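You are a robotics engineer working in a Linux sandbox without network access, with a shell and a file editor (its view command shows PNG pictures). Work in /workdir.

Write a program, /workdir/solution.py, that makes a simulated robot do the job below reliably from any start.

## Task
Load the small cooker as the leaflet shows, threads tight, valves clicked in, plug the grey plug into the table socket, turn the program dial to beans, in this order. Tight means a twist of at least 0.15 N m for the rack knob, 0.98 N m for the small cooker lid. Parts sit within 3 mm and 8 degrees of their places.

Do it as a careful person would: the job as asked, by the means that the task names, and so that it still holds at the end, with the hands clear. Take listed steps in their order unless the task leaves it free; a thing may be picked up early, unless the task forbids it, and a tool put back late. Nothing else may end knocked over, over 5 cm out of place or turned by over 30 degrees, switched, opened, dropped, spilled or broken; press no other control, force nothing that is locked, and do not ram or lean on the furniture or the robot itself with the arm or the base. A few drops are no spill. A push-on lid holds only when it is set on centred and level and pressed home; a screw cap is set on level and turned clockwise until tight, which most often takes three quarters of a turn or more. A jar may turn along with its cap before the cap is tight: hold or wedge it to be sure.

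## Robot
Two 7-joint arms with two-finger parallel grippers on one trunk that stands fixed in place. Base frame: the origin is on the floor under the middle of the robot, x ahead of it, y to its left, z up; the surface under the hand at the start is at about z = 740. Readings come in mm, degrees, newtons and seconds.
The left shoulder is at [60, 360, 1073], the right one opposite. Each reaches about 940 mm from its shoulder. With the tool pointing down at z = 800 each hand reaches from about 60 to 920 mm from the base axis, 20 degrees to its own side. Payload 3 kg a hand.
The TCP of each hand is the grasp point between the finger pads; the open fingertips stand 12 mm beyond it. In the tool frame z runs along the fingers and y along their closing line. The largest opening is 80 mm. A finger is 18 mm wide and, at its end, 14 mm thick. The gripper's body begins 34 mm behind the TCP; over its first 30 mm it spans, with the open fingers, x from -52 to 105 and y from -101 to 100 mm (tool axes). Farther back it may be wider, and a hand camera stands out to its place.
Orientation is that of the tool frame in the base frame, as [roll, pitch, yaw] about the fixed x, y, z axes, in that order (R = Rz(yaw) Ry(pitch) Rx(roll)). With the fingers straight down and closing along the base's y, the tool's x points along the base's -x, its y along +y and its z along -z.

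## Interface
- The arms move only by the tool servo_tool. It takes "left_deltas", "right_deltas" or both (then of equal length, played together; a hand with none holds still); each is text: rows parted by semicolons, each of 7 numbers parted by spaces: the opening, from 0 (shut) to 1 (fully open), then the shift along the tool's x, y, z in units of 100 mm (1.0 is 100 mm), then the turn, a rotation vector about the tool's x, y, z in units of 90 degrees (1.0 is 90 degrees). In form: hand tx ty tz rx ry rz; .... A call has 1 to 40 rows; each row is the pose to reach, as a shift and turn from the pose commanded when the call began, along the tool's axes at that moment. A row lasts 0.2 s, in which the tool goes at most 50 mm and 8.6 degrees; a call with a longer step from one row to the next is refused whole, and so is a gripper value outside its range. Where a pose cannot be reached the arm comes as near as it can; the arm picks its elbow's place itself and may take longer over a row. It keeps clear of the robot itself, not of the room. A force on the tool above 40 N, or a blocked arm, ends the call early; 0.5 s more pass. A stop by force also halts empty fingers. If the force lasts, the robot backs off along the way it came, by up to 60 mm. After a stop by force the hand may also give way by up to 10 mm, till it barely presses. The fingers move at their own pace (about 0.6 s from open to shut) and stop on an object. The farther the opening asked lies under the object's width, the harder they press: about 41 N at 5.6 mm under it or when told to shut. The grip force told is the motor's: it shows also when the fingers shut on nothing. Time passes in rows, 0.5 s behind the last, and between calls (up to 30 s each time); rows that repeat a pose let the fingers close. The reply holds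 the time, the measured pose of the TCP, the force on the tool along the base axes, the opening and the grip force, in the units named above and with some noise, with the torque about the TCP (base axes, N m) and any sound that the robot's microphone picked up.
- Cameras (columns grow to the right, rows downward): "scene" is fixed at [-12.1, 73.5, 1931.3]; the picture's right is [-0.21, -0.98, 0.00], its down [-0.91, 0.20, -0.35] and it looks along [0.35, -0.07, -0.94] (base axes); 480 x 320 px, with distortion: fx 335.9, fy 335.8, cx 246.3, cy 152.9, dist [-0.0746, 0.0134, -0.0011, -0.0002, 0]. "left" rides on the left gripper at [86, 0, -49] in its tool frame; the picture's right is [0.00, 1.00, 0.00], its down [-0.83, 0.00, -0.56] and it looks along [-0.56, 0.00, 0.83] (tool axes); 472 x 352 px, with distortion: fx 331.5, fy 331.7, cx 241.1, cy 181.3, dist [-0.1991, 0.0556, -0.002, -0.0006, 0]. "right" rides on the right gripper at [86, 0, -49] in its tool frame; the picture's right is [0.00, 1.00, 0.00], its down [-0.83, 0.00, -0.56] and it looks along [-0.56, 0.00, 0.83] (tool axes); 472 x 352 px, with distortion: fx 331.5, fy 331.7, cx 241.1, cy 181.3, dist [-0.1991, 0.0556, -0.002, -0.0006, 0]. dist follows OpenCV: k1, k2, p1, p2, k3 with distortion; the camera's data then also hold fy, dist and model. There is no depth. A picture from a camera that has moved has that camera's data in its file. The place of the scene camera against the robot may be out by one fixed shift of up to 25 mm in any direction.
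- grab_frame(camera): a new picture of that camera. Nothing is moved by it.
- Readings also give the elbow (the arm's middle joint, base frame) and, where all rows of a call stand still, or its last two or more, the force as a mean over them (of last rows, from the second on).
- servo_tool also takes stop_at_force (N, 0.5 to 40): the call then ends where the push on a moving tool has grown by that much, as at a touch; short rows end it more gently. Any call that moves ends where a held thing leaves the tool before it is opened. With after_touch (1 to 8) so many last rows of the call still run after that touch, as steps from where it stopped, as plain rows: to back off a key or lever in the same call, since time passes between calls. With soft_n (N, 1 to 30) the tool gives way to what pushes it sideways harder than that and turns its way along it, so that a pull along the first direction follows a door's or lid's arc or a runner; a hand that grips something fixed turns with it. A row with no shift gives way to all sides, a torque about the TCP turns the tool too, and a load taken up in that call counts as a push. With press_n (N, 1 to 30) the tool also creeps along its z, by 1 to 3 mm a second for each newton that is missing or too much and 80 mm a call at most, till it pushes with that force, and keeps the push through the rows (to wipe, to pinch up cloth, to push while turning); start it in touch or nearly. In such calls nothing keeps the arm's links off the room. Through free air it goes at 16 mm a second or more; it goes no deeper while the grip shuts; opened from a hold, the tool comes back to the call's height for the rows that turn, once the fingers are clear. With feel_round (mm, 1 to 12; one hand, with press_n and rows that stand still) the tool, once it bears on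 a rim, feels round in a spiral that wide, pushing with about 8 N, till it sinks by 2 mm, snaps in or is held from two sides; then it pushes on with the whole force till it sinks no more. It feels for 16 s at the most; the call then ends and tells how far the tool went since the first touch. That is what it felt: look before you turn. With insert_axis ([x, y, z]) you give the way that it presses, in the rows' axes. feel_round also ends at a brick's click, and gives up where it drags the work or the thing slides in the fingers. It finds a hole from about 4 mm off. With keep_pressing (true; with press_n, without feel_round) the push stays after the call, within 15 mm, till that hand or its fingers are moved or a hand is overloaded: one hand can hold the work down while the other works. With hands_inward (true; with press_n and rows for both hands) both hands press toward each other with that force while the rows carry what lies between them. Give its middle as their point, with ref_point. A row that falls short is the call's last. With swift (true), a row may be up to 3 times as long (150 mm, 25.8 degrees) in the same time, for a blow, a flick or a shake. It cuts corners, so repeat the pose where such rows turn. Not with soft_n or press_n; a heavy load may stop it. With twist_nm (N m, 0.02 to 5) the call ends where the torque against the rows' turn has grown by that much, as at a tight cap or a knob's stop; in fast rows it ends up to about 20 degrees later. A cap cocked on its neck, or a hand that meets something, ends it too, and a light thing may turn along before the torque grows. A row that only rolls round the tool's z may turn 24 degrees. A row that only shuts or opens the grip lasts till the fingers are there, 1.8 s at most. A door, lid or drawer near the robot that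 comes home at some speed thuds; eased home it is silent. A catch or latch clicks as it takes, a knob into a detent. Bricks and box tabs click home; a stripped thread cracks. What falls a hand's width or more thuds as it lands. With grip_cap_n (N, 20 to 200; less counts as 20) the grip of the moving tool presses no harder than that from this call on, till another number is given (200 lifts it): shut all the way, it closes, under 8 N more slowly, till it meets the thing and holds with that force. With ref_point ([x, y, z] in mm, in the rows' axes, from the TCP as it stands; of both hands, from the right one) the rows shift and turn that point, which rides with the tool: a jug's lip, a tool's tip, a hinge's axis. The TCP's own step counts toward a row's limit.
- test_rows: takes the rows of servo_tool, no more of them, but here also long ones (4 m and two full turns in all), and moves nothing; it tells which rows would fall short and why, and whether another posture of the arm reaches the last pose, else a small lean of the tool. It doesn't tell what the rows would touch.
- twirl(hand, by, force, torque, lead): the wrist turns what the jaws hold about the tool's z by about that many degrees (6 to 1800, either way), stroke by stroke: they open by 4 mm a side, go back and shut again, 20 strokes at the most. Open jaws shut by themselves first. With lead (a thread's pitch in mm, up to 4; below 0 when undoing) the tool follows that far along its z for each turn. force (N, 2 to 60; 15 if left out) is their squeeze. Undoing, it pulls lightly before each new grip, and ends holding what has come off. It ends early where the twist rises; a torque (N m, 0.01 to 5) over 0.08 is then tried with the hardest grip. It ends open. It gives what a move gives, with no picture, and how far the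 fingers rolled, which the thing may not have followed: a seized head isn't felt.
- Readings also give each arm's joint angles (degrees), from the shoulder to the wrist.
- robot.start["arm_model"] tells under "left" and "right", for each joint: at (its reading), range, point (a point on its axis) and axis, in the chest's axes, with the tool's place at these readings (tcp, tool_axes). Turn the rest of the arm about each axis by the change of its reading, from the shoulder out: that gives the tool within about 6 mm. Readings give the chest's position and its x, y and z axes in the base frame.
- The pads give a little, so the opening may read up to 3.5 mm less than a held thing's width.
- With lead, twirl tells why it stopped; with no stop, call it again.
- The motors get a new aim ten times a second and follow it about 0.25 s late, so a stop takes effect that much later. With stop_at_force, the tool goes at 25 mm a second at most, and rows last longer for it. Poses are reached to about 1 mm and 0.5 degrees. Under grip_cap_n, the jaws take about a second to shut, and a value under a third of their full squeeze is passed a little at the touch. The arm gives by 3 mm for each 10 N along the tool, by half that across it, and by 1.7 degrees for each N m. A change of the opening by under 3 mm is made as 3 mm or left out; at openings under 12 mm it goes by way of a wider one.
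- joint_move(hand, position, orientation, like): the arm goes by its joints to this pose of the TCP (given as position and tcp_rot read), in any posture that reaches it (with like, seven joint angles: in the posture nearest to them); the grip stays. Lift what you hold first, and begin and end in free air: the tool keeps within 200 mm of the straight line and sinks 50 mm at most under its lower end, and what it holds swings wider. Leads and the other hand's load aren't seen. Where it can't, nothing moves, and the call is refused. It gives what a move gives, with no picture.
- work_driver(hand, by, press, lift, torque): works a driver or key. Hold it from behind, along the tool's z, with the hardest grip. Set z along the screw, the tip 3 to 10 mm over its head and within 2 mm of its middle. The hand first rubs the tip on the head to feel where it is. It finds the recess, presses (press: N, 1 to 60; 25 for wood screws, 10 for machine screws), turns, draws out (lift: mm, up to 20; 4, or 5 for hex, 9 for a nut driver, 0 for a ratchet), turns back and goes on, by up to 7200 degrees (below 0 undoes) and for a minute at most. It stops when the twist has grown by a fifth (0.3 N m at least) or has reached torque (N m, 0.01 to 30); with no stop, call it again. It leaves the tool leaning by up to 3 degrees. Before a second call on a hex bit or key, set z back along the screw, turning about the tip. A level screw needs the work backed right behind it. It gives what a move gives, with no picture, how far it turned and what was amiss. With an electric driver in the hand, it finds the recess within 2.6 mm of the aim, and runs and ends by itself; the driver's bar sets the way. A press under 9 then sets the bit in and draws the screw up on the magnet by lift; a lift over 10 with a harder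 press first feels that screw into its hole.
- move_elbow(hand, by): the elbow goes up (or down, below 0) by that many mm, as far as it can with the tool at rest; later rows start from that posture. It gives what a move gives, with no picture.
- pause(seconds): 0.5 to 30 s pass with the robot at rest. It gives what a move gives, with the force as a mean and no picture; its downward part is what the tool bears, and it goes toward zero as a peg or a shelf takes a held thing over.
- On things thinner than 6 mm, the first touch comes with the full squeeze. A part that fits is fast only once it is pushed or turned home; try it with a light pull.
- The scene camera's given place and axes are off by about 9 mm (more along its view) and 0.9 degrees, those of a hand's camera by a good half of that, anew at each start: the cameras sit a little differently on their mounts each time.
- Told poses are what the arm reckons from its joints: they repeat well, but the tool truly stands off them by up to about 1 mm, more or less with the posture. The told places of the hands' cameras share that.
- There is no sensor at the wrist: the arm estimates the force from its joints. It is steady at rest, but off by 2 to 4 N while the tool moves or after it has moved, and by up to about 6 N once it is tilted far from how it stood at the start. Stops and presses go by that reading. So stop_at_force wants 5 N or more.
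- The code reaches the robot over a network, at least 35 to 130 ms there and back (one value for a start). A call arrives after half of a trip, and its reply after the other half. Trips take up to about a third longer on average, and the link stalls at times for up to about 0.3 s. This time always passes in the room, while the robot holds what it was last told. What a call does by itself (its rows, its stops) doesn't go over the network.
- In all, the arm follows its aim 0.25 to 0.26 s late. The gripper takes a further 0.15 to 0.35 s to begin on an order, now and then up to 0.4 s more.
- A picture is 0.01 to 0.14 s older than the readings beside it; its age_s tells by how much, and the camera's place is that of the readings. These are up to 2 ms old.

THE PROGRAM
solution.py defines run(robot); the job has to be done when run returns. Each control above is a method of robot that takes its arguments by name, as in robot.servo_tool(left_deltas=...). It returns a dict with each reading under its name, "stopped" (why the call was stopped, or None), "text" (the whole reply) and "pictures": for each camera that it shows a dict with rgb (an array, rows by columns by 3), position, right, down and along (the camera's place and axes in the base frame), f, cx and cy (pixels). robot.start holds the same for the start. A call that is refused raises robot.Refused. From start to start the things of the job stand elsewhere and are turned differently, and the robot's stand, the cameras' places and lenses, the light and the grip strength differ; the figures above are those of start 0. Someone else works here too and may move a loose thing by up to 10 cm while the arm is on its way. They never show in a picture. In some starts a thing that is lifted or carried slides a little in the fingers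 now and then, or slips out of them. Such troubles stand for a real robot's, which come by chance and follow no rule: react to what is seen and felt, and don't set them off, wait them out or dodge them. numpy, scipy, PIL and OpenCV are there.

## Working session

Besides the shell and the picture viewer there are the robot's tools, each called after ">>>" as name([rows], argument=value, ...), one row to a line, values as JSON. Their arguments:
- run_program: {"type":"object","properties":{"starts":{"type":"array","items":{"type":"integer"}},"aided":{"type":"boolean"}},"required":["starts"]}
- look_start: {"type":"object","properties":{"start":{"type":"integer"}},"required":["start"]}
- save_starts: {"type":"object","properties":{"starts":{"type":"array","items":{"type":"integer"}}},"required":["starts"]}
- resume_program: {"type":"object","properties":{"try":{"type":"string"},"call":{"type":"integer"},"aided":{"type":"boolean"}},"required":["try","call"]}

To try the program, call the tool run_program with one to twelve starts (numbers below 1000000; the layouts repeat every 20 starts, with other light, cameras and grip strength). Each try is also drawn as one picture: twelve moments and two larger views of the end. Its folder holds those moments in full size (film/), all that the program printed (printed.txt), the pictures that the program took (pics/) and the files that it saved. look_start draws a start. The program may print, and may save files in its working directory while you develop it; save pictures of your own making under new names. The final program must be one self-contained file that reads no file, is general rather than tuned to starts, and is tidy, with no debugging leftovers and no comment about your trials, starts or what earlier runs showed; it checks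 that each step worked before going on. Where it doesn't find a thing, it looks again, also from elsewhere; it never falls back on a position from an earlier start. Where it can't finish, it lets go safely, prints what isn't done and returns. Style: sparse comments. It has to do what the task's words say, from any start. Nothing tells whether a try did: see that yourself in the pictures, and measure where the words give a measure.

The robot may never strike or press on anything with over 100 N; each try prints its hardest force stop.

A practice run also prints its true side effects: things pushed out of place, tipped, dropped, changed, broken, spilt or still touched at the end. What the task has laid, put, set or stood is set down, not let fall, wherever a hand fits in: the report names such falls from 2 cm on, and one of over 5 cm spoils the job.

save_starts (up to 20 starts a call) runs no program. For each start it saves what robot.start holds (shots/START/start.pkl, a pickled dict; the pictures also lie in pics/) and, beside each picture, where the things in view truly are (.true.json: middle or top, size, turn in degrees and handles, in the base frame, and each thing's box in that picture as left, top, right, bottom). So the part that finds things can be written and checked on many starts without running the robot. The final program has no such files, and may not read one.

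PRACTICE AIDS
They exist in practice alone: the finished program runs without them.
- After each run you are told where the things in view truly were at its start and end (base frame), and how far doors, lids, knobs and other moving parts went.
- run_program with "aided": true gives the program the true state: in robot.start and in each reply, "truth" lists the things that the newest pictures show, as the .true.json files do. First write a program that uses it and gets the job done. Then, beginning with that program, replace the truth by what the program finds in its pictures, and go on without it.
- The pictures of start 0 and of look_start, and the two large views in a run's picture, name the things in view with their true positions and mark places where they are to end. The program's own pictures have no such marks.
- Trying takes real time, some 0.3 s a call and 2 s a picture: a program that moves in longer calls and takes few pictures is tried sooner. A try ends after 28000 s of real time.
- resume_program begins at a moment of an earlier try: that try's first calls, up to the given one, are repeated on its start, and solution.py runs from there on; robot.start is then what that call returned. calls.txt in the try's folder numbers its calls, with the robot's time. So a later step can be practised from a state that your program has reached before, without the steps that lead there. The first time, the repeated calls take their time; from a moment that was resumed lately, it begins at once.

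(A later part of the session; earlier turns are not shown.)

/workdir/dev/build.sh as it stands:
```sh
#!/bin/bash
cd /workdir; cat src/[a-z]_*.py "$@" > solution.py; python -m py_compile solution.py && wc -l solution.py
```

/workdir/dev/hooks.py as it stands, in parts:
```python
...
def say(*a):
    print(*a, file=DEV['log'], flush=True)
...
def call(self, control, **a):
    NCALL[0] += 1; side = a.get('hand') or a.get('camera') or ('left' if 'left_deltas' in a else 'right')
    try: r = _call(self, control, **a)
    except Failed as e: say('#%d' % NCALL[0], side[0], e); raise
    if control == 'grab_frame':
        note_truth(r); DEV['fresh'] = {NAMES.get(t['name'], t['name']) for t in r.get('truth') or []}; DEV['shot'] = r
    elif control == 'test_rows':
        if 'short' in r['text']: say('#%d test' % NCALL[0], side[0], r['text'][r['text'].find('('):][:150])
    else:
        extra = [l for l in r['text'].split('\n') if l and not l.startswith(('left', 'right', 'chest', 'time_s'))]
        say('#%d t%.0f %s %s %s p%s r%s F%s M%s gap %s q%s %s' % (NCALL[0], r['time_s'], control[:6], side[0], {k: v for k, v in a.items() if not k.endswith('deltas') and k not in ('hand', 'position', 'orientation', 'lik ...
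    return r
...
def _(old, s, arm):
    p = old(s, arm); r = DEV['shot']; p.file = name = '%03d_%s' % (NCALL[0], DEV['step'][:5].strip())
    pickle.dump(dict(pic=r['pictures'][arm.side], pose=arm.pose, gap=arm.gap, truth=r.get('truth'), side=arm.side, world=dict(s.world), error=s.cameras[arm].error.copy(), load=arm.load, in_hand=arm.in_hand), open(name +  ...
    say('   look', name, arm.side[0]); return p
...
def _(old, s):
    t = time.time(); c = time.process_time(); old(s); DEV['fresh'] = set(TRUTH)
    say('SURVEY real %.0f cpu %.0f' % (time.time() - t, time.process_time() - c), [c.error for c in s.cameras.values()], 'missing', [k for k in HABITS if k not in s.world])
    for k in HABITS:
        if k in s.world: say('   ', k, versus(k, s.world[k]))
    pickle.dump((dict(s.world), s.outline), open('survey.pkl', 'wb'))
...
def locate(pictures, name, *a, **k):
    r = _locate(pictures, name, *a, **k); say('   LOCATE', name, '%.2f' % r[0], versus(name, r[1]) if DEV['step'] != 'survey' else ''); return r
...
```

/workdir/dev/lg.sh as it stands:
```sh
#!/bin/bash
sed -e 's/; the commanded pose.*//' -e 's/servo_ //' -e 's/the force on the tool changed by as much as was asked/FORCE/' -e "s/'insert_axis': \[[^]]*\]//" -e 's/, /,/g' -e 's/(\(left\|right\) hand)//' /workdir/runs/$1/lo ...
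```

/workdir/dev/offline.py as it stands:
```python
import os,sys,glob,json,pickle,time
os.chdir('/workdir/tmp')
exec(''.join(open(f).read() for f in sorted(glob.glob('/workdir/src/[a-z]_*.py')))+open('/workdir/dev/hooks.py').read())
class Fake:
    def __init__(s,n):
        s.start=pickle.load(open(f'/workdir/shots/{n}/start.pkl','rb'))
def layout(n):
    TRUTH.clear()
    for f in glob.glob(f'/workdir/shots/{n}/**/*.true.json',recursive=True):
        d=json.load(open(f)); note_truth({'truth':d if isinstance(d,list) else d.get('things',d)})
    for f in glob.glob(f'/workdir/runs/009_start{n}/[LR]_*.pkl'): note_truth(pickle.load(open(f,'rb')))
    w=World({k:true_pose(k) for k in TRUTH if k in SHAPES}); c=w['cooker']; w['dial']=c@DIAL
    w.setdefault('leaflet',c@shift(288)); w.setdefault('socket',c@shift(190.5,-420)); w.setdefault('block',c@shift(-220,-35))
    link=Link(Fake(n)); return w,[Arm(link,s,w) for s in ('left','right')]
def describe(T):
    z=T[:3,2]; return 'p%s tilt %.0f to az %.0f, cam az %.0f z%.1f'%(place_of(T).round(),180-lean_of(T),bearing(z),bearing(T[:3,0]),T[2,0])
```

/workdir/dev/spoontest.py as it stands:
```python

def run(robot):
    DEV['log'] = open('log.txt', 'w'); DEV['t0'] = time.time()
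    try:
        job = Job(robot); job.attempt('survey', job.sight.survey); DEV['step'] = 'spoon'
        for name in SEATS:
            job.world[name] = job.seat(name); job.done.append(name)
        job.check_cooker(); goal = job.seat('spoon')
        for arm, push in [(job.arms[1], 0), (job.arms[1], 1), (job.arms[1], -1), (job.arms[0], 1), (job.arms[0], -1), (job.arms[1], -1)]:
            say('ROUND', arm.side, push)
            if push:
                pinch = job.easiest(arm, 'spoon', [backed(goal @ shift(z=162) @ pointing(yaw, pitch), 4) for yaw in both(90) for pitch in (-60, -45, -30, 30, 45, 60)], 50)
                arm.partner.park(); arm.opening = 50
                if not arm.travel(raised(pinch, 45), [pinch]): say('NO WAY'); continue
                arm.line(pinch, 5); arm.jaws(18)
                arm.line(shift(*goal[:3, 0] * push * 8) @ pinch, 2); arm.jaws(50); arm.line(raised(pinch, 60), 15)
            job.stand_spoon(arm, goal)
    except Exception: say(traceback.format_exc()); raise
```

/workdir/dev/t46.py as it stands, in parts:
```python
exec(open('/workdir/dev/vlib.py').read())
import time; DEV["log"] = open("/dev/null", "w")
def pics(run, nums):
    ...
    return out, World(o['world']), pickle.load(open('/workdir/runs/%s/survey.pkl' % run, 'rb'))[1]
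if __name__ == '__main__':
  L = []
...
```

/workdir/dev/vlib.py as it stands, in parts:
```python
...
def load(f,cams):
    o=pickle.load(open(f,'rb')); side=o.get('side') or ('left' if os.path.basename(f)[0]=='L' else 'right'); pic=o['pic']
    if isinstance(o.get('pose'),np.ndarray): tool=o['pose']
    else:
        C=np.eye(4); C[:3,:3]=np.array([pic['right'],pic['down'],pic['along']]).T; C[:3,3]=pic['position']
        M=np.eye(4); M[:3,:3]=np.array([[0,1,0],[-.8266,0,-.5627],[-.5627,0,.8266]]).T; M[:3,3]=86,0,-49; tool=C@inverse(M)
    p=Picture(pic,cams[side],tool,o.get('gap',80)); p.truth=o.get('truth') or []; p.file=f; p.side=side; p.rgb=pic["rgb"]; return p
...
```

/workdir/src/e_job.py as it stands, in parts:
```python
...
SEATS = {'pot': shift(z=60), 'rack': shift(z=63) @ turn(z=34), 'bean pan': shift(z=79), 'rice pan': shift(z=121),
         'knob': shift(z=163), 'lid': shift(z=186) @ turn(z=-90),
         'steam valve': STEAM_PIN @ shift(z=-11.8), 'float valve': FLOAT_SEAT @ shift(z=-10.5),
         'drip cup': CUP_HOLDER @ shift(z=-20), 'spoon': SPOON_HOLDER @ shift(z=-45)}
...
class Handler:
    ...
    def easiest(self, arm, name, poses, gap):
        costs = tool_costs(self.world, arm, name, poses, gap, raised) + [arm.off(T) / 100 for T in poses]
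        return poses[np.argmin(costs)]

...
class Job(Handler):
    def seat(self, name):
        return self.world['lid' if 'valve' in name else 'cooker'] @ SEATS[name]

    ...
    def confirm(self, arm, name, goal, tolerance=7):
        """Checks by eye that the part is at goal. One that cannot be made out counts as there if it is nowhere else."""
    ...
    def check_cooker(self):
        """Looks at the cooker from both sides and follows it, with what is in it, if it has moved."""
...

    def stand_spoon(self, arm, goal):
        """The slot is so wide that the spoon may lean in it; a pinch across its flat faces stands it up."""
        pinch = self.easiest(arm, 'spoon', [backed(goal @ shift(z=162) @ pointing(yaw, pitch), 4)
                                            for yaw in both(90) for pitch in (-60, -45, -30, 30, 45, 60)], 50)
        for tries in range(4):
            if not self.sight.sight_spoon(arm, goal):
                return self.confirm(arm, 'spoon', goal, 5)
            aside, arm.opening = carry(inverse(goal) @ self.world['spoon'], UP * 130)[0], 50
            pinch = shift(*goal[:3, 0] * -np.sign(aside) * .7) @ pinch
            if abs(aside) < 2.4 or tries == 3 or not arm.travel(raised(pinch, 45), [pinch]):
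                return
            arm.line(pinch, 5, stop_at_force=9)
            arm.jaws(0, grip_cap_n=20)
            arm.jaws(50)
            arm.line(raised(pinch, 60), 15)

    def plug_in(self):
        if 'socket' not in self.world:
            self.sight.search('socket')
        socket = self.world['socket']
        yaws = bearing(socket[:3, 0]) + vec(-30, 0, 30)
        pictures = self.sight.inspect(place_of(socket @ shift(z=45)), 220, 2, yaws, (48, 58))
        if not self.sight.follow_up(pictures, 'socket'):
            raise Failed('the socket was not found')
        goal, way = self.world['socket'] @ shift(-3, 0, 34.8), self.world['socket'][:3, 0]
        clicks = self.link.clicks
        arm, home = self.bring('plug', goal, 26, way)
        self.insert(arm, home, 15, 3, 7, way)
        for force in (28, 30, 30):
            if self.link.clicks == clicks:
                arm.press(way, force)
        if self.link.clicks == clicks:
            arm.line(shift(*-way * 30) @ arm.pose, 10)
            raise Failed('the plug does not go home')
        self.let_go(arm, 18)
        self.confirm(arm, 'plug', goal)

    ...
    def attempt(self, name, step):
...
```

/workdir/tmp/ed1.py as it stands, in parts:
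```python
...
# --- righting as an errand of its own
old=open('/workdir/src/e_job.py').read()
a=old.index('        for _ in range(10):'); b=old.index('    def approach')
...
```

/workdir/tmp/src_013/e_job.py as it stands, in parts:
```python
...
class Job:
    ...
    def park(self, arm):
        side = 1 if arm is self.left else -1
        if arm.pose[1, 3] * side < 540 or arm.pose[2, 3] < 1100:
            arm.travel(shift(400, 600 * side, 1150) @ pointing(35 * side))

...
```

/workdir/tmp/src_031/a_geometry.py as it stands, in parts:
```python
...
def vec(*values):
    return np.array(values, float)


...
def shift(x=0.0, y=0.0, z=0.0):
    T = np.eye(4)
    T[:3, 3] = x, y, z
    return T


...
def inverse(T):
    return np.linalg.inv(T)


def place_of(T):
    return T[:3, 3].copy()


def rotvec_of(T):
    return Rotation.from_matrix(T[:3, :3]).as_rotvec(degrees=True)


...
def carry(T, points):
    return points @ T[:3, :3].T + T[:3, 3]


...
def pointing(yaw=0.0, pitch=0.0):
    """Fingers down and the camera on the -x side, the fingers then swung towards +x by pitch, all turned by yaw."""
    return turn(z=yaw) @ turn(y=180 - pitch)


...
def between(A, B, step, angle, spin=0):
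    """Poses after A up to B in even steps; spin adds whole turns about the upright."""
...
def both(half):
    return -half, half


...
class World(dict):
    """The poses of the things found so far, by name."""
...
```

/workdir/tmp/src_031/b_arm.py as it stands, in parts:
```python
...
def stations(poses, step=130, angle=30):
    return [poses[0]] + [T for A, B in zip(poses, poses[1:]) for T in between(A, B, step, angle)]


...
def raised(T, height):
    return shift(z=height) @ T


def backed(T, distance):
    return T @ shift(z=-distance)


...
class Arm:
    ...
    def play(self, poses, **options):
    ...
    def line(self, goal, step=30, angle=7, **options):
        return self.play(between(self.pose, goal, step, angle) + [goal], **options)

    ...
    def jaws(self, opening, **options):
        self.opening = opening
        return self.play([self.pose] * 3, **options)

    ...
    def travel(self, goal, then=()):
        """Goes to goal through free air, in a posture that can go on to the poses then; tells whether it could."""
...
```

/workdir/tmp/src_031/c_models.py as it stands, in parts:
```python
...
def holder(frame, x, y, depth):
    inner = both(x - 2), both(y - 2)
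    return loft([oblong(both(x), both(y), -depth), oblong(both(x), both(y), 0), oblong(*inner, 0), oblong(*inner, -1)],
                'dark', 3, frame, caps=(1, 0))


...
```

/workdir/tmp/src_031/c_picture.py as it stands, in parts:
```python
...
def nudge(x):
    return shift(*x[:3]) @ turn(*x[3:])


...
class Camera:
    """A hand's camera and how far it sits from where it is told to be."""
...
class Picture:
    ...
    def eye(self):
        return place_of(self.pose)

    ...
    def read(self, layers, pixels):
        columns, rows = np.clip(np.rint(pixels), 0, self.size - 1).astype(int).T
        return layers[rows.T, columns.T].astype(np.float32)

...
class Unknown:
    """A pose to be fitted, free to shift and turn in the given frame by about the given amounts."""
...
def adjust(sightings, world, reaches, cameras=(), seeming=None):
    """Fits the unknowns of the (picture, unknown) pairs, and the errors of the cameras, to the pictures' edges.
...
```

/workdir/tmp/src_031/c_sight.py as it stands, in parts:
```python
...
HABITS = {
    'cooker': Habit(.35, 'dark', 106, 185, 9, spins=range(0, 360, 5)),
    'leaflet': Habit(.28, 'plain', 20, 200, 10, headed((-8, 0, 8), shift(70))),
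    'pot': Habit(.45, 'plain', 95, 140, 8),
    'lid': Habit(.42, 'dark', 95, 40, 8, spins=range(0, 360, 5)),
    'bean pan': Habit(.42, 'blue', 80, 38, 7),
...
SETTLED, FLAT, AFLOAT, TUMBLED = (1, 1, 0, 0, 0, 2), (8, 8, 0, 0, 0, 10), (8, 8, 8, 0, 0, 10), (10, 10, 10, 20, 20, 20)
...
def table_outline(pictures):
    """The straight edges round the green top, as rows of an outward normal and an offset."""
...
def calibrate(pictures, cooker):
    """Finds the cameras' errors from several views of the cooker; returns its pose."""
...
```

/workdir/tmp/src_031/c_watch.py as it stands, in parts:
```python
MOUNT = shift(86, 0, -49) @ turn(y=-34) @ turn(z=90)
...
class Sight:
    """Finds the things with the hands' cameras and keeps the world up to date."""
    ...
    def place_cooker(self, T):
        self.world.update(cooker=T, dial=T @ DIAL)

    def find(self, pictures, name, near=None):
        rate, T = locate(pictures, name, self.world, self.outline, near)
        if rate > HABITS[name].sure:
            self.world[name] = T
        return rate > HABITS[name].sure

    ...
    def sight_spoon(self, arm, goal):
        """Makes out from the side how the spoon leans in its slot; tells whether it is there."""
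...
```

```bash
cd /workdir; export OMP_NUM_THREADS=1 OPENBLAS_NUM_THREADS=1; cat > dev/t60.py <<'E'
"""Replays the survey of a clean run from its saved pictures."""
exec(open('/workdir/dev/vlib.py').read())
DEV["log"] = open("/dev/null", "w")
from PIL import Image
def clean_pic(f, cams):
    pic = json.load(open(f[:-4] + '.json')); pic['rgb'] = np.array(Image.open(f).convert('RGB')); side = f[:-4].split('_')[-1]
    C = np.eye(4); C[:3, :3] = np.array([pic['right'], pic['down'], pic['along']]).T; C[:3, 3] = pic['position']
    p = Picture(pic, cams[side], C @ inverse(MOUNT), 80); p.rgb = pic['rgb']; p.file = f; p.side = side; return p
def files(run):
    return [f for f in sorted(glob.glob('/workdir/runs/%s/pics/*_[lr]*.png' % run), key=lambda f: int(f.split('/')[-1].split('_')[0])) if '/000_' not in f]
def clean_survey(run):
    cams = {'left': Camera(), 'right': Camera()}; P = [clean_pic(f, cams) for f in files(run)[:14]]
    s = Sight.__new__(Sight); s.world = w = World(robot=np.eye(4)); s.cameras = cams
    cooker = locate(P[:8], 'cooker', w, table_outline(P[:8]))[1]
    s.place_cooker(calibrate(P, cooker)); s.outline = table_outline(P); s.find(P, 'leaflet', place_of(w['cooker'] @ shift(220)))
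    found = ['cooker'] + [name for name in list(HABITS)[2:] if s.find(P, name)]
    unknowns = [Unknown(name, w[name], SETTLED) for name in found]
    adjust(list(itertools.product(P, unknowns)), w, (3, 2), list(cams.values()))
    w.update({u.name: u.pose for u in unknowns}); s.place_cooker(w['cooker'])
    pickle.dump((dict(w), s.outline, {k: c.error for k, c in cams.items()}), open('/workdir/tmp/sv_%s.pkl' % run, 'wb'))
    return cams, w
if __name__ == '__main__':
    for run in sys.argv[1:]:
        cams, w = clean_survey(run); print(run, place_of(w['cooker']), [c.error for c in cams.values()], list(w))
E
time python dev/t60.py 031_start1210
python - <<'E'
import pickle,numpy as np
w,o,e=pickle.load(open('/workdir/tmp/sv_031_start1210.pkl','rb'))
s=open('/workdir/dev/spoontest.py').read()
s=s.replace("job = Job(robot); job.attempt('survey', job.sight.survey); DEV['step'] = 'spoon'","job = Job(robot); restore(job); DEV['step'] = 'spoon'")
s='''
def restore(job):
    job.world.update({k: np.array(v) for k, v in %r.items()}); job.sight.outline = np.array(%r, %r)
    for arm, e in zip(job.arms, %r):
        c = job.sight.cameras[arm]; c.error = np.array(e); c.offset = nudge(c.error)
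'''%({k:v.tolist() for k,v in w.items()},o.tolist(),str(o.dtype),[e['left'].tolist(),e['right'].tolist()])+s
open('/workdir/dev/spoontest.py','w').write(s)
E
dev/build.sh dev/hooks.py dev/spoontest.py
```

```text
031_start1210 [589.94 -75.05 740.  ] [array([-0.29,  0.42,  8.79, -0.14, -0.18,  0.7 ]), array([ 4.09, -1.28,  2.32, -0.32,  0.26, -0.02])] ['robot', 'cooker', 'dial', 'leaflet', 'pot', 'lid', 'bean pan', 'rice pan', 'rack', 'socket', 'spoon', 'block', 'plug', 'knob', 'drip cup', 'steam valve', 'float valve']
2334 solution.py
real	0m52.060s
user	0m50.202s
sys	0m1.398s
```

>>> resume_program(try="031_start1210", call=363, aided=true)

```text
start 1210: the program ran to its end; ended at 1121 s after 177 calls; force stops 0; side effects: none; picture: runs/035_start1210/film.png
truly, at the start (base frame, mm): small inner pot middle [701.0, 232.0, 810.0], turned -89.0 degrees; pan rack middle [395.0, 171.0, 796.0], turned -106.0 degrees; bean pan middle [656.0, 464.0, 761.0], turned -124.0 degrees; rice pan middle [419.0, 387.0, 761.0], turned -4.0 degrees; drip cup middle [422.0, -60.0, 761.0], turned 172.0 degrees; rice spoon middle [478.0, -604.0, 747.0], turned -86.0 degrees; rack knob middle [407.0, -204.0, 751.0], turned 127.0 degrees; small cooker lid middle [447.0, -385.0, 786.0], turned 6.0 degrees; steam valve middle [418.0, 3.0, 752.0], turned 47.0 degrees; float valve middle [510.0, 139.0, 747.0], turned -178.0 degrees; grey plug middle [685.0, -494.0, 752.0], turned -90.0 degrees; table socket middle [792.0, -494.0, 787.0], turned -90.0 degrees; program dial middle [463.0, -74.0, 827.0], turned to 0.0 degrees (shut 0.0, open 210.0); small cooker middle [588.0, -76.0, 832.0], turned -90.0 degrees; leaflet middle [878.0, -74.0, 1033.0], turned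 -90.0 degrees; small cooker cord middle [677.0, -324.0, 748.0]
truly, at the end (base frame, mm): drip cup middle [652.0, -191.0, 876.0], turned -152.0 degrees; rice spoon middle [527.0, 43.0, 910.0], turned 28.0 degrees; small cooker lid middle [590.0, -74.0, 972.0], turned -90.0 degrees; steam valve middle [646.0, -110.0, 986.0], turned -89.0 degrees; grey plug middle [685.0, -494.0, 752.0], turned -90.0 degrees; table socket middle [792.0, -494.0, 787.0], turned -90.0 degrees; program dial middle [463.0, -74.0, 827.0], turned to 0.0 degrees (shut 0.0, open 210.0); small cooker middle [588.0, -76.0, 832.0], turned -90.0 degrees; pin block middle [370.0, -109.0, 748.0], turned -90.0 degrees; leaflet middle [878.0, -74.0, 1033.0], turned -90.0 degrees
truly, parts that move: program dial turns from 0 (shut) to 210 (open) degrees: 0 at the start, 0 to 0 on the way, 0 at the end
```

```bash
cd /workdir; dev/lg.sh 035_start1210 210 | grep -E "ROUND|SPOON|FAIL|NO WAY|REFIT|grip_cap" | sed 's/ q\[.*//'
```

```text
   REFIT cooker True rate 0.46 share 0.40 moved [ 0.6 -0.4  0. ] at [590.5 -75.4 740. ] err [ 0.5 -1.4  0. ] yaw 0.1/0 tilt 0.0/0
ROUND right 0
   SPOON True lean -2.0 [-3.4  0.5 83.7] true [-2.  -0.1 85.4] 2
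#13 t853 r {'grip_cap_n': 20} p[524.6,41.9,990.2] r[-179.9,29.9,-151.8] F[-0.7,1.3,1.8] M[-0.01,0.23,-0.06] gap 13.6
   SPOON True lean -2.7 [-3.7  0.3 84.5] true [-2.9  0.4 85.4] 3
#22 t867 r {'grip_cap_n': 20} p[525.3,42.8,989.4] r[179.9,30.1,-151.9] F[0.8,1.3,2.4] M[-0.12,0.26,0.08] gap 13.6
   SPOON True lean -0.2 [ 0.   1.3 86.1] true [ 0.7  0.8 85.4] 0
ROUND right 1
   SPOON True lean 2.5 [ 1.6  1.1 85.2] true [ 3.8  0.2 85.4] 2
#41 t898 r {'grip_cap_n': 20} p[525.6,40.7,990.2] r[179.9,29.9,-151.8] F[-2.1,2.1,2.8] M[-0.07,0.0,-0.01] gap 13.6
   SPOON True lean -2.4 [-3.1  0.7 84.7] true [-2.  -0.1 85.4] 2
#50 t913 r {'grip_cap_n': 20} p[525.5,41.9,990.7] r[-179.9,30.0,-151.9] F[-2.0,0.4,0.9] M[-0.06,0.01,-0.08] gap 13.6
   SPOON True lean 2.3 [ 1.4  0.7 85.4] true [ 3.8  0.2 85.4] 2
#59 t928 r {'grip_cap_n': 20} p[525.8,41.1,989.8] r[-179.9,30.1,-151.9] F[-1.3,2.1,3.1] M[-0.23,0.09,-0.09] gap 13.6
   SPOON True lean 3.0 [ 2.   0.6 85.2] true [ 3.8  0.2 85.4] 3
ROUND right -1
   SPOON True lean -2.7 [-3.4  1.  84.8] true [-2.9  0.4 85.4] 2
#79 t960 r {'grip_cap_n': 20} p[524.9,42.5,990.7] r[179.8,29.6,-152.1] F[-0.9,3.3,1.5] M[-0.22,0.11,-0.27] gap 13.6
   SPOON True lean -2.9 [-3.3  0.6 84.7] true [-2.9  0.4 85.4] 3
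#88 t975 r {'grip_cap_n': 20} p[524.9,42.4,989.5] r[179.8,30.0,-151.9] F[0.4,2.3,-0.1] M[-0.02,0.08,-0.21] gap 13.6
   SPOON True lean -0.2 [ 0.4  1.2 86. ] true [ 1.6  0.3 85.4] 0
ROUND left 1
   SPOON True lean 2.1 [ 1.6  0.9 85. ] true [ 3.8  0.2 85.4] 2
#110 t1012 l {'grip_cap_n': 20} p[525.9,41.4,989.6] r[-179.9,30.1,-151.7] F[-0.4,1.3,2.1] M[0.0,-0.12,0.11] gap 13.6
   SPOON True lean -0.4 [-1.1  1.3 85.9] true [-0.7  0.4 85.4] 0
ROUND left -1
   SPOON True lean -3.3 [-3.3  1.  84.6] true [-2.9  0.4 85.4] 3
#129 t1044 l {'grip_cap_n': 20} p[524.4,43.1,990.1] r[-180.0,29.6,-151.8] F[2.8,-0.2,2.5] M[0.08,0.13,0.19] gap 13.6
   SPOON True lean -0.1 [ 0.1  1.5 86.2] true [ 1.6  0.3 85.4] 0
ROUND right -1
   SPOON True lean -2.6 [-3.4  0.5 84.6] true [-2.9  0.4 85.4] 2
#154 t1086 r {'grip_cap_n': 20} p[524.2,42.4,990.1] r[179.9,30.0,-152.1] F[-0.8,0.8,0.7] M[-0.08,0.08,-0.19] gap 13.6
   SPOON True lean 2.6 [ 1.8  0.7 85.3] true [ 3.8  0.2 85.4] 2
#163 t1100 r {'grip_cap_n': 20} p[525.1,41.8,990.5] r[179.8,29.9,-151.9] F[0.2,-1.4,2.8] M[0.13,0.17,0.12] gap 13.6
   SPOON True lean -2.1 [-3.1  0.5 85. ] true [-2.  -0.1 85.4] 2
#172 t1115 r {'grip_cap_n': 20} p[524.8,42.8,990.2] r[179.8,30.2,-152.0] F[-2.0,1.5,2.4] M[-0.15,0.12,-0.06] gap 13.6
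   SPOON True lean -0.2 [-0.   1.3 85.7] true [ 0.2 -0.1 85.4] 0
```

```bash
cd /workdir; export OMP_NUM_THREADS=1 OPENBLAS_NUM_THREADS=1; python - <<'E'
s=open('/workdir/dev/spoontest.py').read()
head=s[:s.index('def run(robot)')]
open('/workdir/dev/spoonhead.py','w').write(head)
open('/workdir/dev/spoontest.py','w').write(head+'''
def run(robot):
    DEV['log'] = open('log.txt', 'w'); DEV['t0'] = time.time()
    try:
        job = Job(robot); restore(job); DEV['step'] = 'spoon'
        for name in SEATS:
            job.world[name] = job.seat(name); job.done.append(name)
        goal = job.seat('spoon'); arm = job.arms[1]; arm.opening = 50
        pinch = job.easiest(arm, 'spoon', [backed(goal @ shift(z=162) @ pointing(yaw, pitch), 4) for yaw in both(90) for pitch in (-60, -45, -30, 30, 45, 60)], 50)
        arm.travel(raised(pinch, 45), [pinch]); arm.line(pinch, 5)
        def state():
            arm.jaws(50); r = job.link.call('grab_frame', camera='right'); t = [t for t in r['truth'] if 'spoon' in t['name']][0]
            return '%.1f/%s' % (carry(inverse(goal), vec(*t['centre']))[0] - 1.0, t['tilt'])
        def at(d): return shift(*goal[:3, 0] * d) @ pinch
        for variant in 'ABC':
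            for push in (1, -1):
                for d in (-1.5, 0, 1, 2, 3.5):
                    arm.jaws(18); arm.line(at(1 + push * 8), 2); arm.jaws(50); before = state(); arm.line(at(d), 3)
                    if variant == 'A': arm.jaws(17); arm.jaws(17)
                    if variant == 'B': arm.jaws(0, grip_cap_n=20); arm.jaws(17); arm.jaws(17)
                    if variant == 'C': arm.jaws(15); arm.jaws(19); arm.jaws(23)
                    g = arm.gap; arm.jaws(50)
                    say('RESULT', variant, 'push', push, 'd', d, before, '->', state(), 'gap', g)
    except Exception: say(traceback.format_exc()); raise
''')
E
dev/build.sh dev/hooks.py dev/spoontest.py
```

```text
2341 solution.py
```

>>> resume_program(try="031_start1210", call=363, aided=true)

```text
start 1210: the program ran to its end; ended at 1307 s after 353 calls; force stops 0; side effects: none; picture: runs/036_start1210/film.png
truly, at the start (base frame, mm): small inner pot middle [701.0, 232.0, 810.0], turned -89.0 degrees; pan rack middle [395.0, 171.0, 796.0], turned -106.0 degrees; bean pan middle [656.0, 464.0, 761.0], turned -124.0 degrees; rice pan middle [419.0, 387.0, 761.0], turned -4.0 degrees; drip cup middle [422.0, -60.0, 761.0], turned 172.0 degrees; rice spoon middle [478.0, -604.0, 747.0], turned -86.0 degrees; rack knob middle [407.0, -204.0, 751.0], turned 127.0 degrees; small cooker lid middle [447.0, -385.0, 786.0], turned 6.0 degrees; steam valve middle [418.0, 3.0, 752.0], turned 47.0 degrees; float valve middle [510.0, 139.0, 747.0], turned -178.0 degrees; grey plug middle [685.0, -494.0, 752.0], turned -90.0 degrees; table socket middle [792.0, -494.0, 787.0], turned -90.0 degrees; program dial middle [463.0, -74.0, 827.0], turned to 0.0 degrees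 (shut 0.0, open 210.0); small cooker middle [588.0, -76.0, 832.0], turned -90.0 degrees; leaflet middle [878.0, -74.0, 1033.0], turned -90.0 degrees; small cooker cord middle [677.0, -324.0, 748.0]
truly, at the end (base frame, mm): drip cup middle [652.0, -191.0, 876.0], turned -152.0 degrees; rice spoon middle [528.0, 43.0, 910.0], turned 28.0 degrees; small cooker lid middle [590.0, -74.0, 972.0], turned -90.0 degrees; steam valve middle [646.0, -110.0, 986.0], turned -89.0 degrees; grey plug middle [685.0, -494.0, 752.0], turned -90.0 degrees; table socket middle [792.0, -494.0, 787.0], turned -90.0 degrees; program dial middle [463.0, -74.0, 827.0], turned to 0.0 degrees (shut 0.0, open 210.0); small cooker middle [588.0, -76.0, 832.0], turned -90.0 degrees; pin block middle [370.0, -109.0, 748.0], turned -90.0 degrees; leaflet middle [878.0, -74.0, 1033.0], turned -90.0 degrees; thumb nut middle [375.0, 755.0, 749.0], turned 90.0 degrees; crank nut middle [450.0, 760.0, 751.0], turned 90.0 degrees
truly, parts that move: program dial turns from 0 (shut) to 210 (open) degrees: 0 at the start, 0 to 0 on the way, 0 at the end
```

```bash
cd /workdir; grep -E "RESULT|Trace|Error" runs/036_start1210/log.txt
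```

```text
RESULT A push 1 d -1.5 2.2/3 -> -2.3/0 gap 17.0
RESULT A push 1 d 0 2.2/3 -> -2.3/0 gap 17.0
RESULT A push 1 d 1 3.0/3 -> -2.3/0 gap 17.0
RESULT A push 1 d 2 3.0/3 -> 3.0/4 gap 17.0
RESULT A push 1 d 3.5 3.0/4 -> -2.3/0 gap 17.0
RESULT A push -1 d -1.5 -1.4/0 -> -1.4/0 gap 17.0
RESULT A push -1 d 0 -3.7/2 -> 2.2/2 gap 17.0
RESULT A push -1 d 1 -3.7/2 -> -1.4/0 gap 17.0
RESULT A push -1 d 2 -3.7/2 -> -1.4/0 gap 17.0
RESULT A push -1 d 3.5 -4.5/2 -> 2.2/2 gap 17.0
RESULT B push 1 d -1.5 3.0/4 -> -2.3/0 gap 18.7
RESULT B push 1 d 0 3.0/4 -> -4.5/2 gap 16.7
RESULT B push 1 d 1 2.2/3 -> -1.0/0 gap 18.7
RESULT B push 1 d 2 3.0/4 -> -4.5/3 gap 16.7
RESULT B push 1 d 3.5 2.2/3 -> 2.2/2 gap 18.7
RESULT B push -1 d -1.5 -1.4/0 -> -2.3/0 gap 17.0
RESULT B push -1 d 0 -3.7/2 -> -1.4/0 gap 18.7
RESULT B push -1 d 1 1.7/2 -> -0.5/0 gap 16.7
RESULT B push -1 d 2 -5.0/3 -> -0.5/0 gap 15.6
RESULT B push -1 d 3.5 -5.0/3 -> -0.5/0 gap 18.7
RESULT C push 1 d -1.5 2.6/3 -> -1.9/0 gap 22.8
RESULT C push 1 d 0 2.6/3 -> -1.9/0 gap 22.8
RESULT C push 1 d 1 2.6/3 -> -1.9/0 gap 22.8
RESULT C push 1 d 2 2.6/3 -> 2.6/3 gap 22.4
RESULT C push 1 d 3.5 2.6/3 -> -1.9/0 gap 22.4
RESULT C push -1 d -1.5 -1.9/0 -> -1.9/0 gap 22.4
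RESULT C push -1 d 0 -1.9/0 -> -1.9/0 gap 22.8
RESULT C push -1 d 1 -1.9/0 -> 1.7/2 gap 22.8
RESULT C push -1 d 2 1.7/2 -> 1.7/2 gap 22.8
RESULT C push -1 d 3.5 -4.1/2 -> -1.9/0 gap 22.8
```

```bash
cd /workdir; export OMP_NUM_THREADS=1 OPENBLAS_NUM_THREADS=1; python - <<'E'
head=open('/workdir/dev/spoonhead.py').read()
open('/workdir/dev/spoontest.py','w').write(head+'''
def run(robot):
    DEV['log'] = open('log.txt', 'w'); DEV['t0'] = time.time()
    try:
        job = Job(robot); restore(job); DEV['step'] = 'spoon'
        for name in SEATS:
            job.world[name] = job.seat(name); job.done.append(name)
        goal = job.seat('spoon'); arm = job.arms[1]; arm.opening = 38
        pinch = job.easiest(arm, 'spoon', [backed(goal @ shift(z=162) @ pointing(yaw, pitch), 4) for yaw in both(90) for pitch in (-60, -45, -30, 30, 45, 60)], 50)
        arm.travel(raised(pinch, 45), [pinch]); arm.line(pinch, 5)
        def state():
            r = job.link.call('grab_frame', camera='right'); t = [t for t in r['truth'] if 'spoon' in t['name']][0]
            return '%.1f/%s' % (carry(inverse(goal), vec(*t['centre']))[0], t['tilt'])
        def at(d): return shift(*goal[:3, 0] * d) @ pinch
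        for push in (1, -1):
            arm.play(stations([arm.pose, at(push * 20)], 2) + [at(push * 20)] * 2 + stations([at(push * 20), at(0)], 3) + [at(0)] * 3); text = [state()]
            for rep in range(2):
              for d in np.arange(-5, 8):
                end = at(-push * (12.3 + d))
                arm.play(stations([arm.pose, at(-push * (8 + d))], 2) + stations([at(-push * (8 + d)), end], .6) + [end] * 3 + stations([end, at(0)], 3) + [at(0)] * 3); text.append('%d: %s' % (d, state()))
              say('RESULT push', push, *text)
              arm.play(stations([arm.pose, at(push * 20)], 2) + [at(push * 20)] * 2 + stations([at(push * 20), at(0)], 3) + [at(0)] * 3); text = [state()]
    except Exception: say(traceback.format_exc()); raise
''')
E
dev/build.sh dev/hooks.py dev/spoontest.py
```

```text
2340 solution.py
```

>>> resume_program(try="031_start1210", call=363, aided=true)

```text
start 1210: the program ran to its end; ended at 1186 s after 119 calls; force stops 0; side effects: none; picture: runs/037_start1210/film.png
truly, at the start (base frame, mm): small inner pot middle [701.0, 232.0, 810.0], turned -89.0 degrees; pan rack middle [395.0, 171.0, 796.0], turned -106.0 degrees; bean pan middle [656.0, 464.0, 761.0], turned -124.0 degrees; rice pan middle [419.0, 387.0, 761.0], turned -4.0 degrees; drip cup middle [422.0, -60.0, 761.0], turned 172.0 degrees; rice spoon middle [478.0, -604.0, 747.0], turned -86.0 degrees; rack knob middle [407.0, -204.0, 751.0], turned 127.0 degrees; small cooker lid middle [447.0, -385.0, 786.0], turned 6.0 degrees; steam valve middle [418.0, 3.0, 752.0], turned 47.0 degrees; float valve middle [510.0, 139.0, 747.0], turned -178.0 degrees; grey plug middle [685.0, -494.0, 752.0], turned -90.0 degrees;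 table socket middle [792.0, -494.0, 787.0], turned -90.0 degrees; program dial middle [463.0, -74.0, 827.0], turned to 0.0 degrees (shut 0.0, open 210.0); small cooker middle [588.0, -76.0, 832.0], turned -90.0 degrees; leaflet middle [878.0, -74.0, 1033.0], turned -90.0 degrees; small cooker cord middle [677.0, -324.0, 748.0]
truly, at the end (base frame, mm): drip cup middle [652.0, -191.0, 876.0], turned -152.0 degrees; rice spoon middle [528.0, 40.0, 910.0], turned 28.0 degrees; small cooker lid middle [590.0, -74.0, 972.0], turned -90.0 degrees; steam valve middle [646.0, -110.0, 986.0], turned -89.0 degrees; float valve middle [646.0, -34.0, 984.0], turned 61.0 degrees; grey plug middle [685.0, -494.0, 752.0], turned -90.0 degrees; table socket middle [792.0, -494.0, 787.0], turned -90.0 degrees; program dial middle [463.0, -74.0, 827.0], turned to 0.0 degrees (shut 0.0, open 210.0); small cooker middle [588.0, -76.0, 832.0], turned -90.0 degrees; pin block middle [370.0, -109.0, 748.0], turned -90.0 degrees; leaflet middle [878.0, -74.0, 1033.0], turned -90.0 degrees; thumb nut middle [375.0, 755.0, 749.0], turned 90.0 degrees; crank nut middle [450.0, 760.0, 751.0], turned 90.0 degrees
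truly, parts that move: program dial turns from 0 (shut) to 210 (open) degrees: 0 at the start, 0 to 0 on the way, 0 at the end
```

```bash
cd /workdir; grep -E "RESULT|Trace|Error" runs/037_start1210/log.txt
```

```text
RESULT push 1 4.0/4 -5: 4.0/4 -4: -1.3/0 -3: -1.3/0 -2: -1.3/0 -1: -1.3/0 0: -1.3/0 1: 3.2/3 2: -1.3/0 3: -1.3/0 4: -1.3/0 5: -0.4/0 6: -3.5/3 7: -3.5/3
RESULT push 1 4.5/4 -5: 4.0/4 -4: 4.0/4 -3: -1.3/0 -2: -1.3/0 -1: -1.3/0 0: -1.3/0 1: -1.3/0 2: -1.3/0 3: 3.2/3 4: -0.4/0 5: -2.7/2 6: -2.7/2 7: -3.5/3
RESULT push -1 -3.5/3 -5: 0.9/0 -4: 0.9/0 -3: 0.9/0 -2: 0.9/0 -1: 0.9/0 0: 0.9/0 1: 0.9/0 2: 0.0/0 3: 0.0/0 4: 3.2/2 5: 3.2/2 6: 3.2/2 7: 4.0/3
RESULT push -1 -3.5/3 -5: 0.9/0 -4: 0.9/0 -3: 0.9/0 -2: 0.9/0 -1: 0.9/0 0: 0.9/0 1: 0.9/0 2: 0.9/0 3: -3.5/3 4: 2.3/2 5: 3.2/3 6: 3.2/3 7: 3.2/3
```

```bash
cd /workdir; export OMP_NUM_THREADS=1 OPENBLAS_NUM_THREADS=1; python - <<'E'
s=open('/workdir/src/e_job.py').read()
a=s.index('    def stand_spoon('); b=s.index('    def plug_in(')
s=s[:a]+'''    def stand_spoon(self, arm, goal):
        """The slot is so wide that the spoon may lean in it; a slow push with one finger stands it up."""
        astride = self.easiest(arm, 'spoon', [backed(goal @ shift(z=162) @ pointing(yaw, pitch), 4)
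                                              for yaw in both(90) for pitch in (-60, -45, -30, 30, 45, 60)], 70)
        for push in (13.5, 14.5, 12.5, 15.5, 13.5, 0):
            if not self.sight.sight_spoon(arm, goal):
                return self.confirm(arm, 'spoon', goal, 5)
            lean, arm.opening = rotvec_of(inverse(goal) @ self.world['spoon'])[1], 44
            if abs(lean) < 1.1:
                return
            if not push or not arm.travel(raised(astride, 45), [astride]):
                break
            end = shift(*goal[:3, 0] * -np.sign(lean) * push) @ astride
            arm.line(astride, 5, stop_at_force=9)
            arm.play(between(astride, end, .6, 5) + [end] * 3 + between(end, astride, 3, 5))
            arm.line(raised(astride, 60), 15)
        print('The spoon leans a little in its holder.')

'''+s[b:]
open('/workdir/src/e_job.py','w').write(s)
head=open('/workdir/dev/spoonhead.py').read()
open('/workdir/dev/spoontest.py','w').write(head+'''
def run(robot):
    DEV['log'] = open('log.txt', 'w'); DEV['t0'] = time.time()
    try:
        job = Job(robot); restore(job); DEV['step'] = 'spoon'
        for name in SEATS:
            job.world[name] = job.seat(name); job.done.append(name)
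        job.check_cooker(); goal = job.seat('spoon')
        for arm, push in [(job.arms[1], 0), (job.arms[1], 1), (job.arms[1], -1), (job.arms[1], 1), (job.arms[0], 1), (job.arms[0], -1), (job.arms[0], 1), (job.arms[0], -1)]:
            say('ROUND', arm.side, push)
            if push:
                pinch = job.easiest(arm, 'spoon', [backed(goal @ shift(z=162) @ pointing(yaw, pitch), 4) for yaw in both(90) for pitch in (-60, -45, -30, 30, 45, 60)], 50)
                arm.partner.park(); arm.opening = 38
                if not arm.travel(raised(pinch, 45), [pinch]): say('NO WAY'); continue
                arm.line(pinch, 5); arm.line(shift(*goal[:3, 0] * push * 20) @ pinch, 2); arm.line(pinch, 3); arm.line(raised(pinch, 60), 15)
            job.stand_spoon(arm, goal)
    except Exception: say(traceback.format_exc()); raise
''')
E
dev/build.sh dev/hooks.py dev/spoontest.py; cat src/a_geometry.py
```

```text
2336 solution.py
"""Loads the small cooker as its leaflet shows, plugs it in and sets its dial to beans.

Lengths are in mm and angles in degrees. A pose is a 4 x 4 matrix in the base frame. A part's own frame has
its origin in the middle of its foot and z pointing up when the part stands as it does in the cooker.
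"""
import itertools

import cv2
import numpy as np
from scipy.spatial import ConvexHull
from scipy.spatial.transform import Rotation

TABLE = 740.0
CRUISE = TABLE + 160  # no loose thing on the table reaches this high


class Failed(Exception):
    """A step did not work."""


def vec(*values):
    return np.array(values, float)


UP, DOWN = vec(0, 0, 1), vec(0, 0, -1)


def norm(v):
    return np.linalg.norm(v, axis=-1)


def unit(v):
    return v / (norm(v)[..., None] + 1e-12)


def wrap(angle):
    return (angle + 180) % 360 - 180


def bearing(v):
    return np.degrees(np.arctan2(v[..., 1], v[..., 0]))


def shift(x=0.0, y=0.0, z=0.0):
    T = np.eye(4)
    T[:3, 3] = x, y, z
    return T


def turn(x=0.0, y=0.0, z=0.0):
    T = np.eye(4)
    T[:3, :3] = Rotation.from_rotvec([x, y, z], degrees=True).as_matrix()
    return T


def inverse(T):
    return np.linalg.inv(T)


def place_of(T):
    return T[:3, 3].copy()


def rotvec_of(T):
    return Rotation.from_matrix(T[:3, :3]).as_rotvec(degrees=True)


def lean_of(T):
    return np.degrees(np.arccos(np.clip(T[2, 2], -1, 1)))


def lies(T):
    return 45 < lean_of(T) < 135


def carry(T, points):
    return points @ T[:3, :3].T + T[:3, 3]


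def put_at(T, place):
    return shift(*(place - place_of(T))) @ T


def apart(A, B):
    """The distance between two poses, with 2 mm for each degree."""
    return norm(place_of(A) - place_of(B)) + 2 * norm(rotvec_of(inverse(A) @ B))


def about(frame, move, T):
    return frame @ move @ inverse(frame) @ T


def pointing(yaw=0.0, pitch=0.0):
    """Fingers down and the camera on the -x side, the fingers then swung towards +x by pitch, all turned by yaw."""
    return turn(z=yaw) @ turn(y=180 - pitch)


def heading_change(A, B):
    q = Rotation.from_matrix(B[:3, :3] @ A[:3, :3].T).as_quat()
    return wrap(2 * np.degrees(np.arctan2(q[2], q[3])))


def between(A, B, step, angle, spin=0):
    """Poses after A up to B in even steps; spin adds whole turns about the upright."""
    yaw = heading_change(A, B)
    swing = rotvec_of(turn(z=-yaw) @ B @ inverse(A))
    yaw += 360 * spin
    way = place_of(B) - place_of(A)
    count = int(max(1, np.ceil(norm(way) / step), np.ceil(np.hypot(yaw, norm(swing)) / angle)))
    return [put_at(turn(z=yaw * f) @ turn(*swing * f) @ A, place_of(A) + way * f)
            for f in np.arange(1, count + 1) / count]


def crossing(start, way, half):
    """The fractions of way, between 0 and 1, at which a stretch enters and leaves the span from -half to half."""
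    way = np.where(np.abs(way) < 1e-9, 1e-9, way)
    a, b = (-half - start) / way, (half - start) / way
    return np.maximum(np.minimum(a, b), 0), np.minimum(np.maximum(a, b), 1)


class Box:
    def __init__(self, x, y, z, frame=np.eye(4)):
        low, high = np.array([x, y, z], float).T
        self.frame, self.half = frame @ shift(*(low + high) / 2), (high - low) / 2
        self.radius = norm(self.half)

    def distance(self, local):
        d = np.abs(local) - self.half
        return norm(np.maximum(d, 0)) + np.minimum(d.max(-1), 0)

    def skin(self, pitch):
        axes = [np.linspace(-h, h, int(np.ceil(2 * h / pitch)) + 1) for h in self.half]
        grid = np.stack(np.meshgrid(*axes), -1).reshape(-1, 3)
        return carry(self.frame, grid[self.distance(grid) > -1e-6])

    def hides(self, start, way):
        """Whether the stretches from start along way, in the solid's own frame, pass through it."""
        first, last = crossing(start, way, np.maximum(self.half - 2.5, .1))
        return first.max(-1) < last.min(-1)


class Tube:
    def __init__(self, outer, z, inner=None, frame=np.eye(4)):
        self.frame, self.outer, self.inner = frame @ shift(z=sum(z) / 2), outer, inner
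        self.half = (z[1] - z[0]) / 2
        self.radius = np.hypot(outer, self.half)

    def distance(self, local):
        r = np.hypot(local[..., 0], local[..., 1])
        across = r - self.outer if self.inner is None else np.maximum(r - self.outer, self.inner - r)
        along = np.abs(local[..., 2]) - self.half
        return np.hypot(np.maximum(across, 0), np.maximum(along, 0)) + np.minimum(np.maximum(across, along), 0)

    def skin(self, pitch):
        a = np.linspace(0, 2 * np.pi, max(8, int(2 * np.pi * self.outer / pitch)), endpoint=False)
        heights = np.linspace(-self.half, self.half, int(np.ceil(2 * self.half / pitch)) + 1)
        return carry(self.frame, np.vstack([np.c_[self.outer * np.cos(a), self.outer * np.sin(a), 0 * a + z]
                                            for z in heights]))

    def hides(self, start, way):
        first, last = crossing(start[:, 2], way[:, 2], self.half - 1.5)
        start, way = start[:, :2], way[:, :2]
        closest = np.clip(-(start * way).sum(1) / ((way * way).sum(1) + 1e-9), first, last)
        least, *ends = (norm(start + way * t[:, None]) for t in (closest, first, last))
        return (first < last) & (least < self.outer - 2.5) & (np.maximum(*ends) > (self.inner or -3) + 2.5)


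def both(half):
    return -half, half


# Places on the cooker (panel towards -x), on the lid (handle along x) and on the socket (face towards -x).
RIM = 185.0
CUP_HOLDER = turn(z=-62) @ shift(133.9, -.2, 134) @ turn(z=90)
SPOON_HOLDER = turn(z=118) @ shift(134.2, .3, 129.6)
DIAL = shift(-118.5, 0, 87)
FLOAT_SEAT = shift(-40.8, 55.5, 56.5)
STEAM_PIN = shift(35.3, 57, 59.8)
LID_HANDLE = shift(0, -11.8, 81.5)
LEAFLET = shift(-99, 0, 160) @ turn(y=36)

SHAPES = {
    'robot': [Tube(80, (0, 420), None, shift(60, y, TABLE)) for y in both(360)],
    'cooker': [Tube(115, (0, RIM), 93), Tube(100, (0, 60)), Box((-121, -100), both(54), (40, 162)),
               Box((110, 139), both(29), (166, 183), turn(z=65)), Box((110, 139), both(29), (166, 183), turn(z=-115)),
               Box((-25, 6), both(29), (-45, 0), SPOON_HOLDER), Box(both(24), (-16, 25), (-28, 0), CUP_HOLDER)],
    'dial': [Tube(19, (0, 23), None, turn(y=-90))],
    'leaflet': [Box((-97, 100), both(230), (145, 159)), Box((-88, 100), both(223), (0, 145)),
                Box((100, 200), both(900), (0, 900)),
                Box((0, 90), both(213), (0, 332), LEAFLET)],
    'socket': [Box((0, 10), both(43), (4, 89)), Box((10, 54), both(46), (0, 93))],
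    'block': [Box(both(18), both(18), (0, 16))],
    'pot': [Tube(93, (0, 140), 90), Tube(100, (137, 140), 90)],
    'rack': [Tube(71, (0, 17)), Tube(6, (0, 100)), Tube(3, (100, 112))],
    'bean pan': [Tube(82, (0, 42), 79), Tube(82, (0, 26)), Tube(13, (0, 42))],
    'rice pan': [Tube(82, (0, 42), 79), Tube(82, (0, 26)), Tube(13, (0, 42))],
    'knob': [Tube(15, (0, 22))],
    'lid': [Tube(115, (0, 28)), Tube(103, (0, 40)), Tube(88, (0, 47)), Box(both(72), both(11), (-40, 11), LID_HANDLE),
            Tube(11, (-12, 0), None, FLOAT_SEAT), Tube(4, (-15, 0), None, STEAM_PIN)],
    'steam valve': [Tube(13.5, (0, 24))],
    'float valve': [Tube(3.5, (0, 10)), Tube(7, (10, 24))],
    'drip cup': [Box(both(20), both(12), (0, 42))],
    'spoon': [Box(both(2), both(25), (0, 66)), Box(both(7), both(9), (66, 170))],
    'plug': [Box((-27, 0), both(13.5), (0, 24)), Box((0, 21), both(7), (2, 19)), Box((-42, -27), both(6), (6, 18))],
}

HAND = np.vstack([solid.skin(pitch) for solid, pitch in [
    (Box(both(18), both(93), (-40, -34)), 12), (Box(both(22), both(101), (-70, -43)), 14),
    (Box(both(31), both(101), (-100, -80)), 20), (Box(both(30), both(90), (-145, -107)), 22),
    (Box((72, 104), both(14), (-84, -49)), 14), (Box((30, 88), both(15), (-100, -72)), 20),
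    (Box((-52, -27), both(15), (-82, -47)), 13), (Tube(46, (-280, -107)), 25)]])
FINGER = np.vstack([Box(both(9), (0, 14), (-8, 12)).skin(7), Box(both(10), (3, 20), (-18, -12)).skin(9),
                    Box(both(11), (5, 26), (-34, -22)).skin(11)])


def finger_points(gap):
    finger = FINGER + vec(0, gap / 2, 0)
    return np.vstack([finger, finger * vec(1, -1, 1)])


def hand_points(gap):
    return np.vstack([HAND, finger_points(gap)])


def part_points(name):
    return np.vstack([solid.skin(max(6, solid.radius / 6)) for solid in SHAPES[name]])


def hidden(solids, points, eye):
    result, sight = np.zeros(len(points), bool), eye - points
    rays = unit(sight)
    for T, solid in solids:
        frame = T @ solid.frame
        towards = eye - frame[:3, 3]
        if len(points) and towards @ towards - (rays @ towards).max() ** 2 < solid.radius ** 2:
            result |= solid.hides((points - frame[:3, 3]) @ frame[:3, :3], sight @ frame[:3, :3])
    return result


class World(dict):
    """The poses of the things found so far, by name."""

    def room(self, points, skip=(), floor=0.0, far=60.0):
        """The least distance, up to far, from each set of points to the things and to the table less floor."""
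        least = np.minimum(points[..., 2].min(-1) - TABLE + floor, far)
        low, high = points.min(-2), points.max(-2)
        for name, T in self.items():
            for solid in SHAPES[name] if name not in skip else ():
                frame = T @ solid.frame
                middle = frame[:3, 3]
                near = norm(np.clip(middle, low, high) - middle) - solid.radius < least
                if near.any():
                    local = (points[near] - middle) @ frame[:3, :3]
                    least[near] = np.minimum(least[near], solid.distance(local).min(-1))
        return least

    def without(self, *names):
        return World({name: T for name, T in self.items() if name not in names})

    def hides(self, points, eye):
        """Which of the points cannot be seen from eye for the things in the way."""
        return hidden([(T, solid) for name, T in self.items() for solid in SHAPES[name]], points, eye)

    def room_at(self, poses, points, skip=(), floor=0.0):
        poses = np.array(poses)
        chunks = np.array_split(poses, len(poses) // 200 + 1)
        return np.concatenate([self.room(points @ c[:, :3, :3].transpose(0, 2, 1) + c[:, None, :3, 3], skip, floor)
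                               for c in chunks])
```

>>> resume_program(try="031_start1210", call=363, aided=true)

```text
start 1210: the program ran to its end; ended at 1095 s after 141 calls; force stops 0; side effects: none; picture: runs/038_start1210/film.png
truly, at the start (base frame, mm): small inner pot middle [701.0, 232.0, 810.0], turned -89.0 degrees; pan rack middle [395.0, 171.0, 796.0], turned -106.0 degrees; bean pan middle [656.0, 464.0, 761.0], turned -124.0 degrees; rice pan middle [419.0, 387.0, 761.0], turned -4.0 degrees; drip cup middle [422.0, -60.0, 761.0], turned 172.0 degrees; rice spoon middle [478.0, -604.0, 747.0], turned -86.0 degrees; rack knob middle [407.0, -204.0, 751.0], turned 127.0 degrees; small cooker lid middle [447.0, -385.0, 786.0], turned 6.0 degrees; steam valve middle [418.0, 3.0, 752.0], turned 47.0 degrees; float valve middle [510.0, 139.0, 747.0], turned -178.0 degrees; grey plug middle [685.0, -494.0, 752.0], turned -90.0 degrees; table socket middle [792.0, -494.0, 787.0], turned -90.0 degrees; program dial middle [463.0, -74.0, 827.0], turned to 0.0 degrees (shut 0.0, open 210.0); small cooker middle [588.0, -76.0, 832.0], turned -90.0 degrees; leaflet middle [878.0, -74.0, 1033.0], turned -90.0 degrees; small cooker cord middle [677.0, -324.0, 748.0]
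truly, at the end (base frame, mm): rice spoon middle [526.0, 44.0, 910.0], turned 28.0 degrees; small cooker lid middle [590.0, -74.0, 972.0], turned -90.0 degrees; steam valve middle [646.0, -110.0, 986.0], turned -89.0 degrees; grey plug middle [685.0, -494.0, 752.0], turned -90.0 degrees; table socket middle [792.0, -494.0, 787.0], turned -90.0 degrees; program dial middle [463.0, -74.0, 827.0], turned to 0.0 degrees (shut 0.0, open 210.0); small cooker middle [588.0, -76.0, 832.0], turned -90.0 degrees; pin block middle [370.0, -109.0, 748.0], turned -90.0 degrees; leaflet middle [878.0, -74.0, 1033.0], turned -90.0 degrees
truly, parts that move: program dial turns from 0 (shut) to 210 (open) degrees: 0 at the start, 0 to 0 on the way, 0 at the end
```

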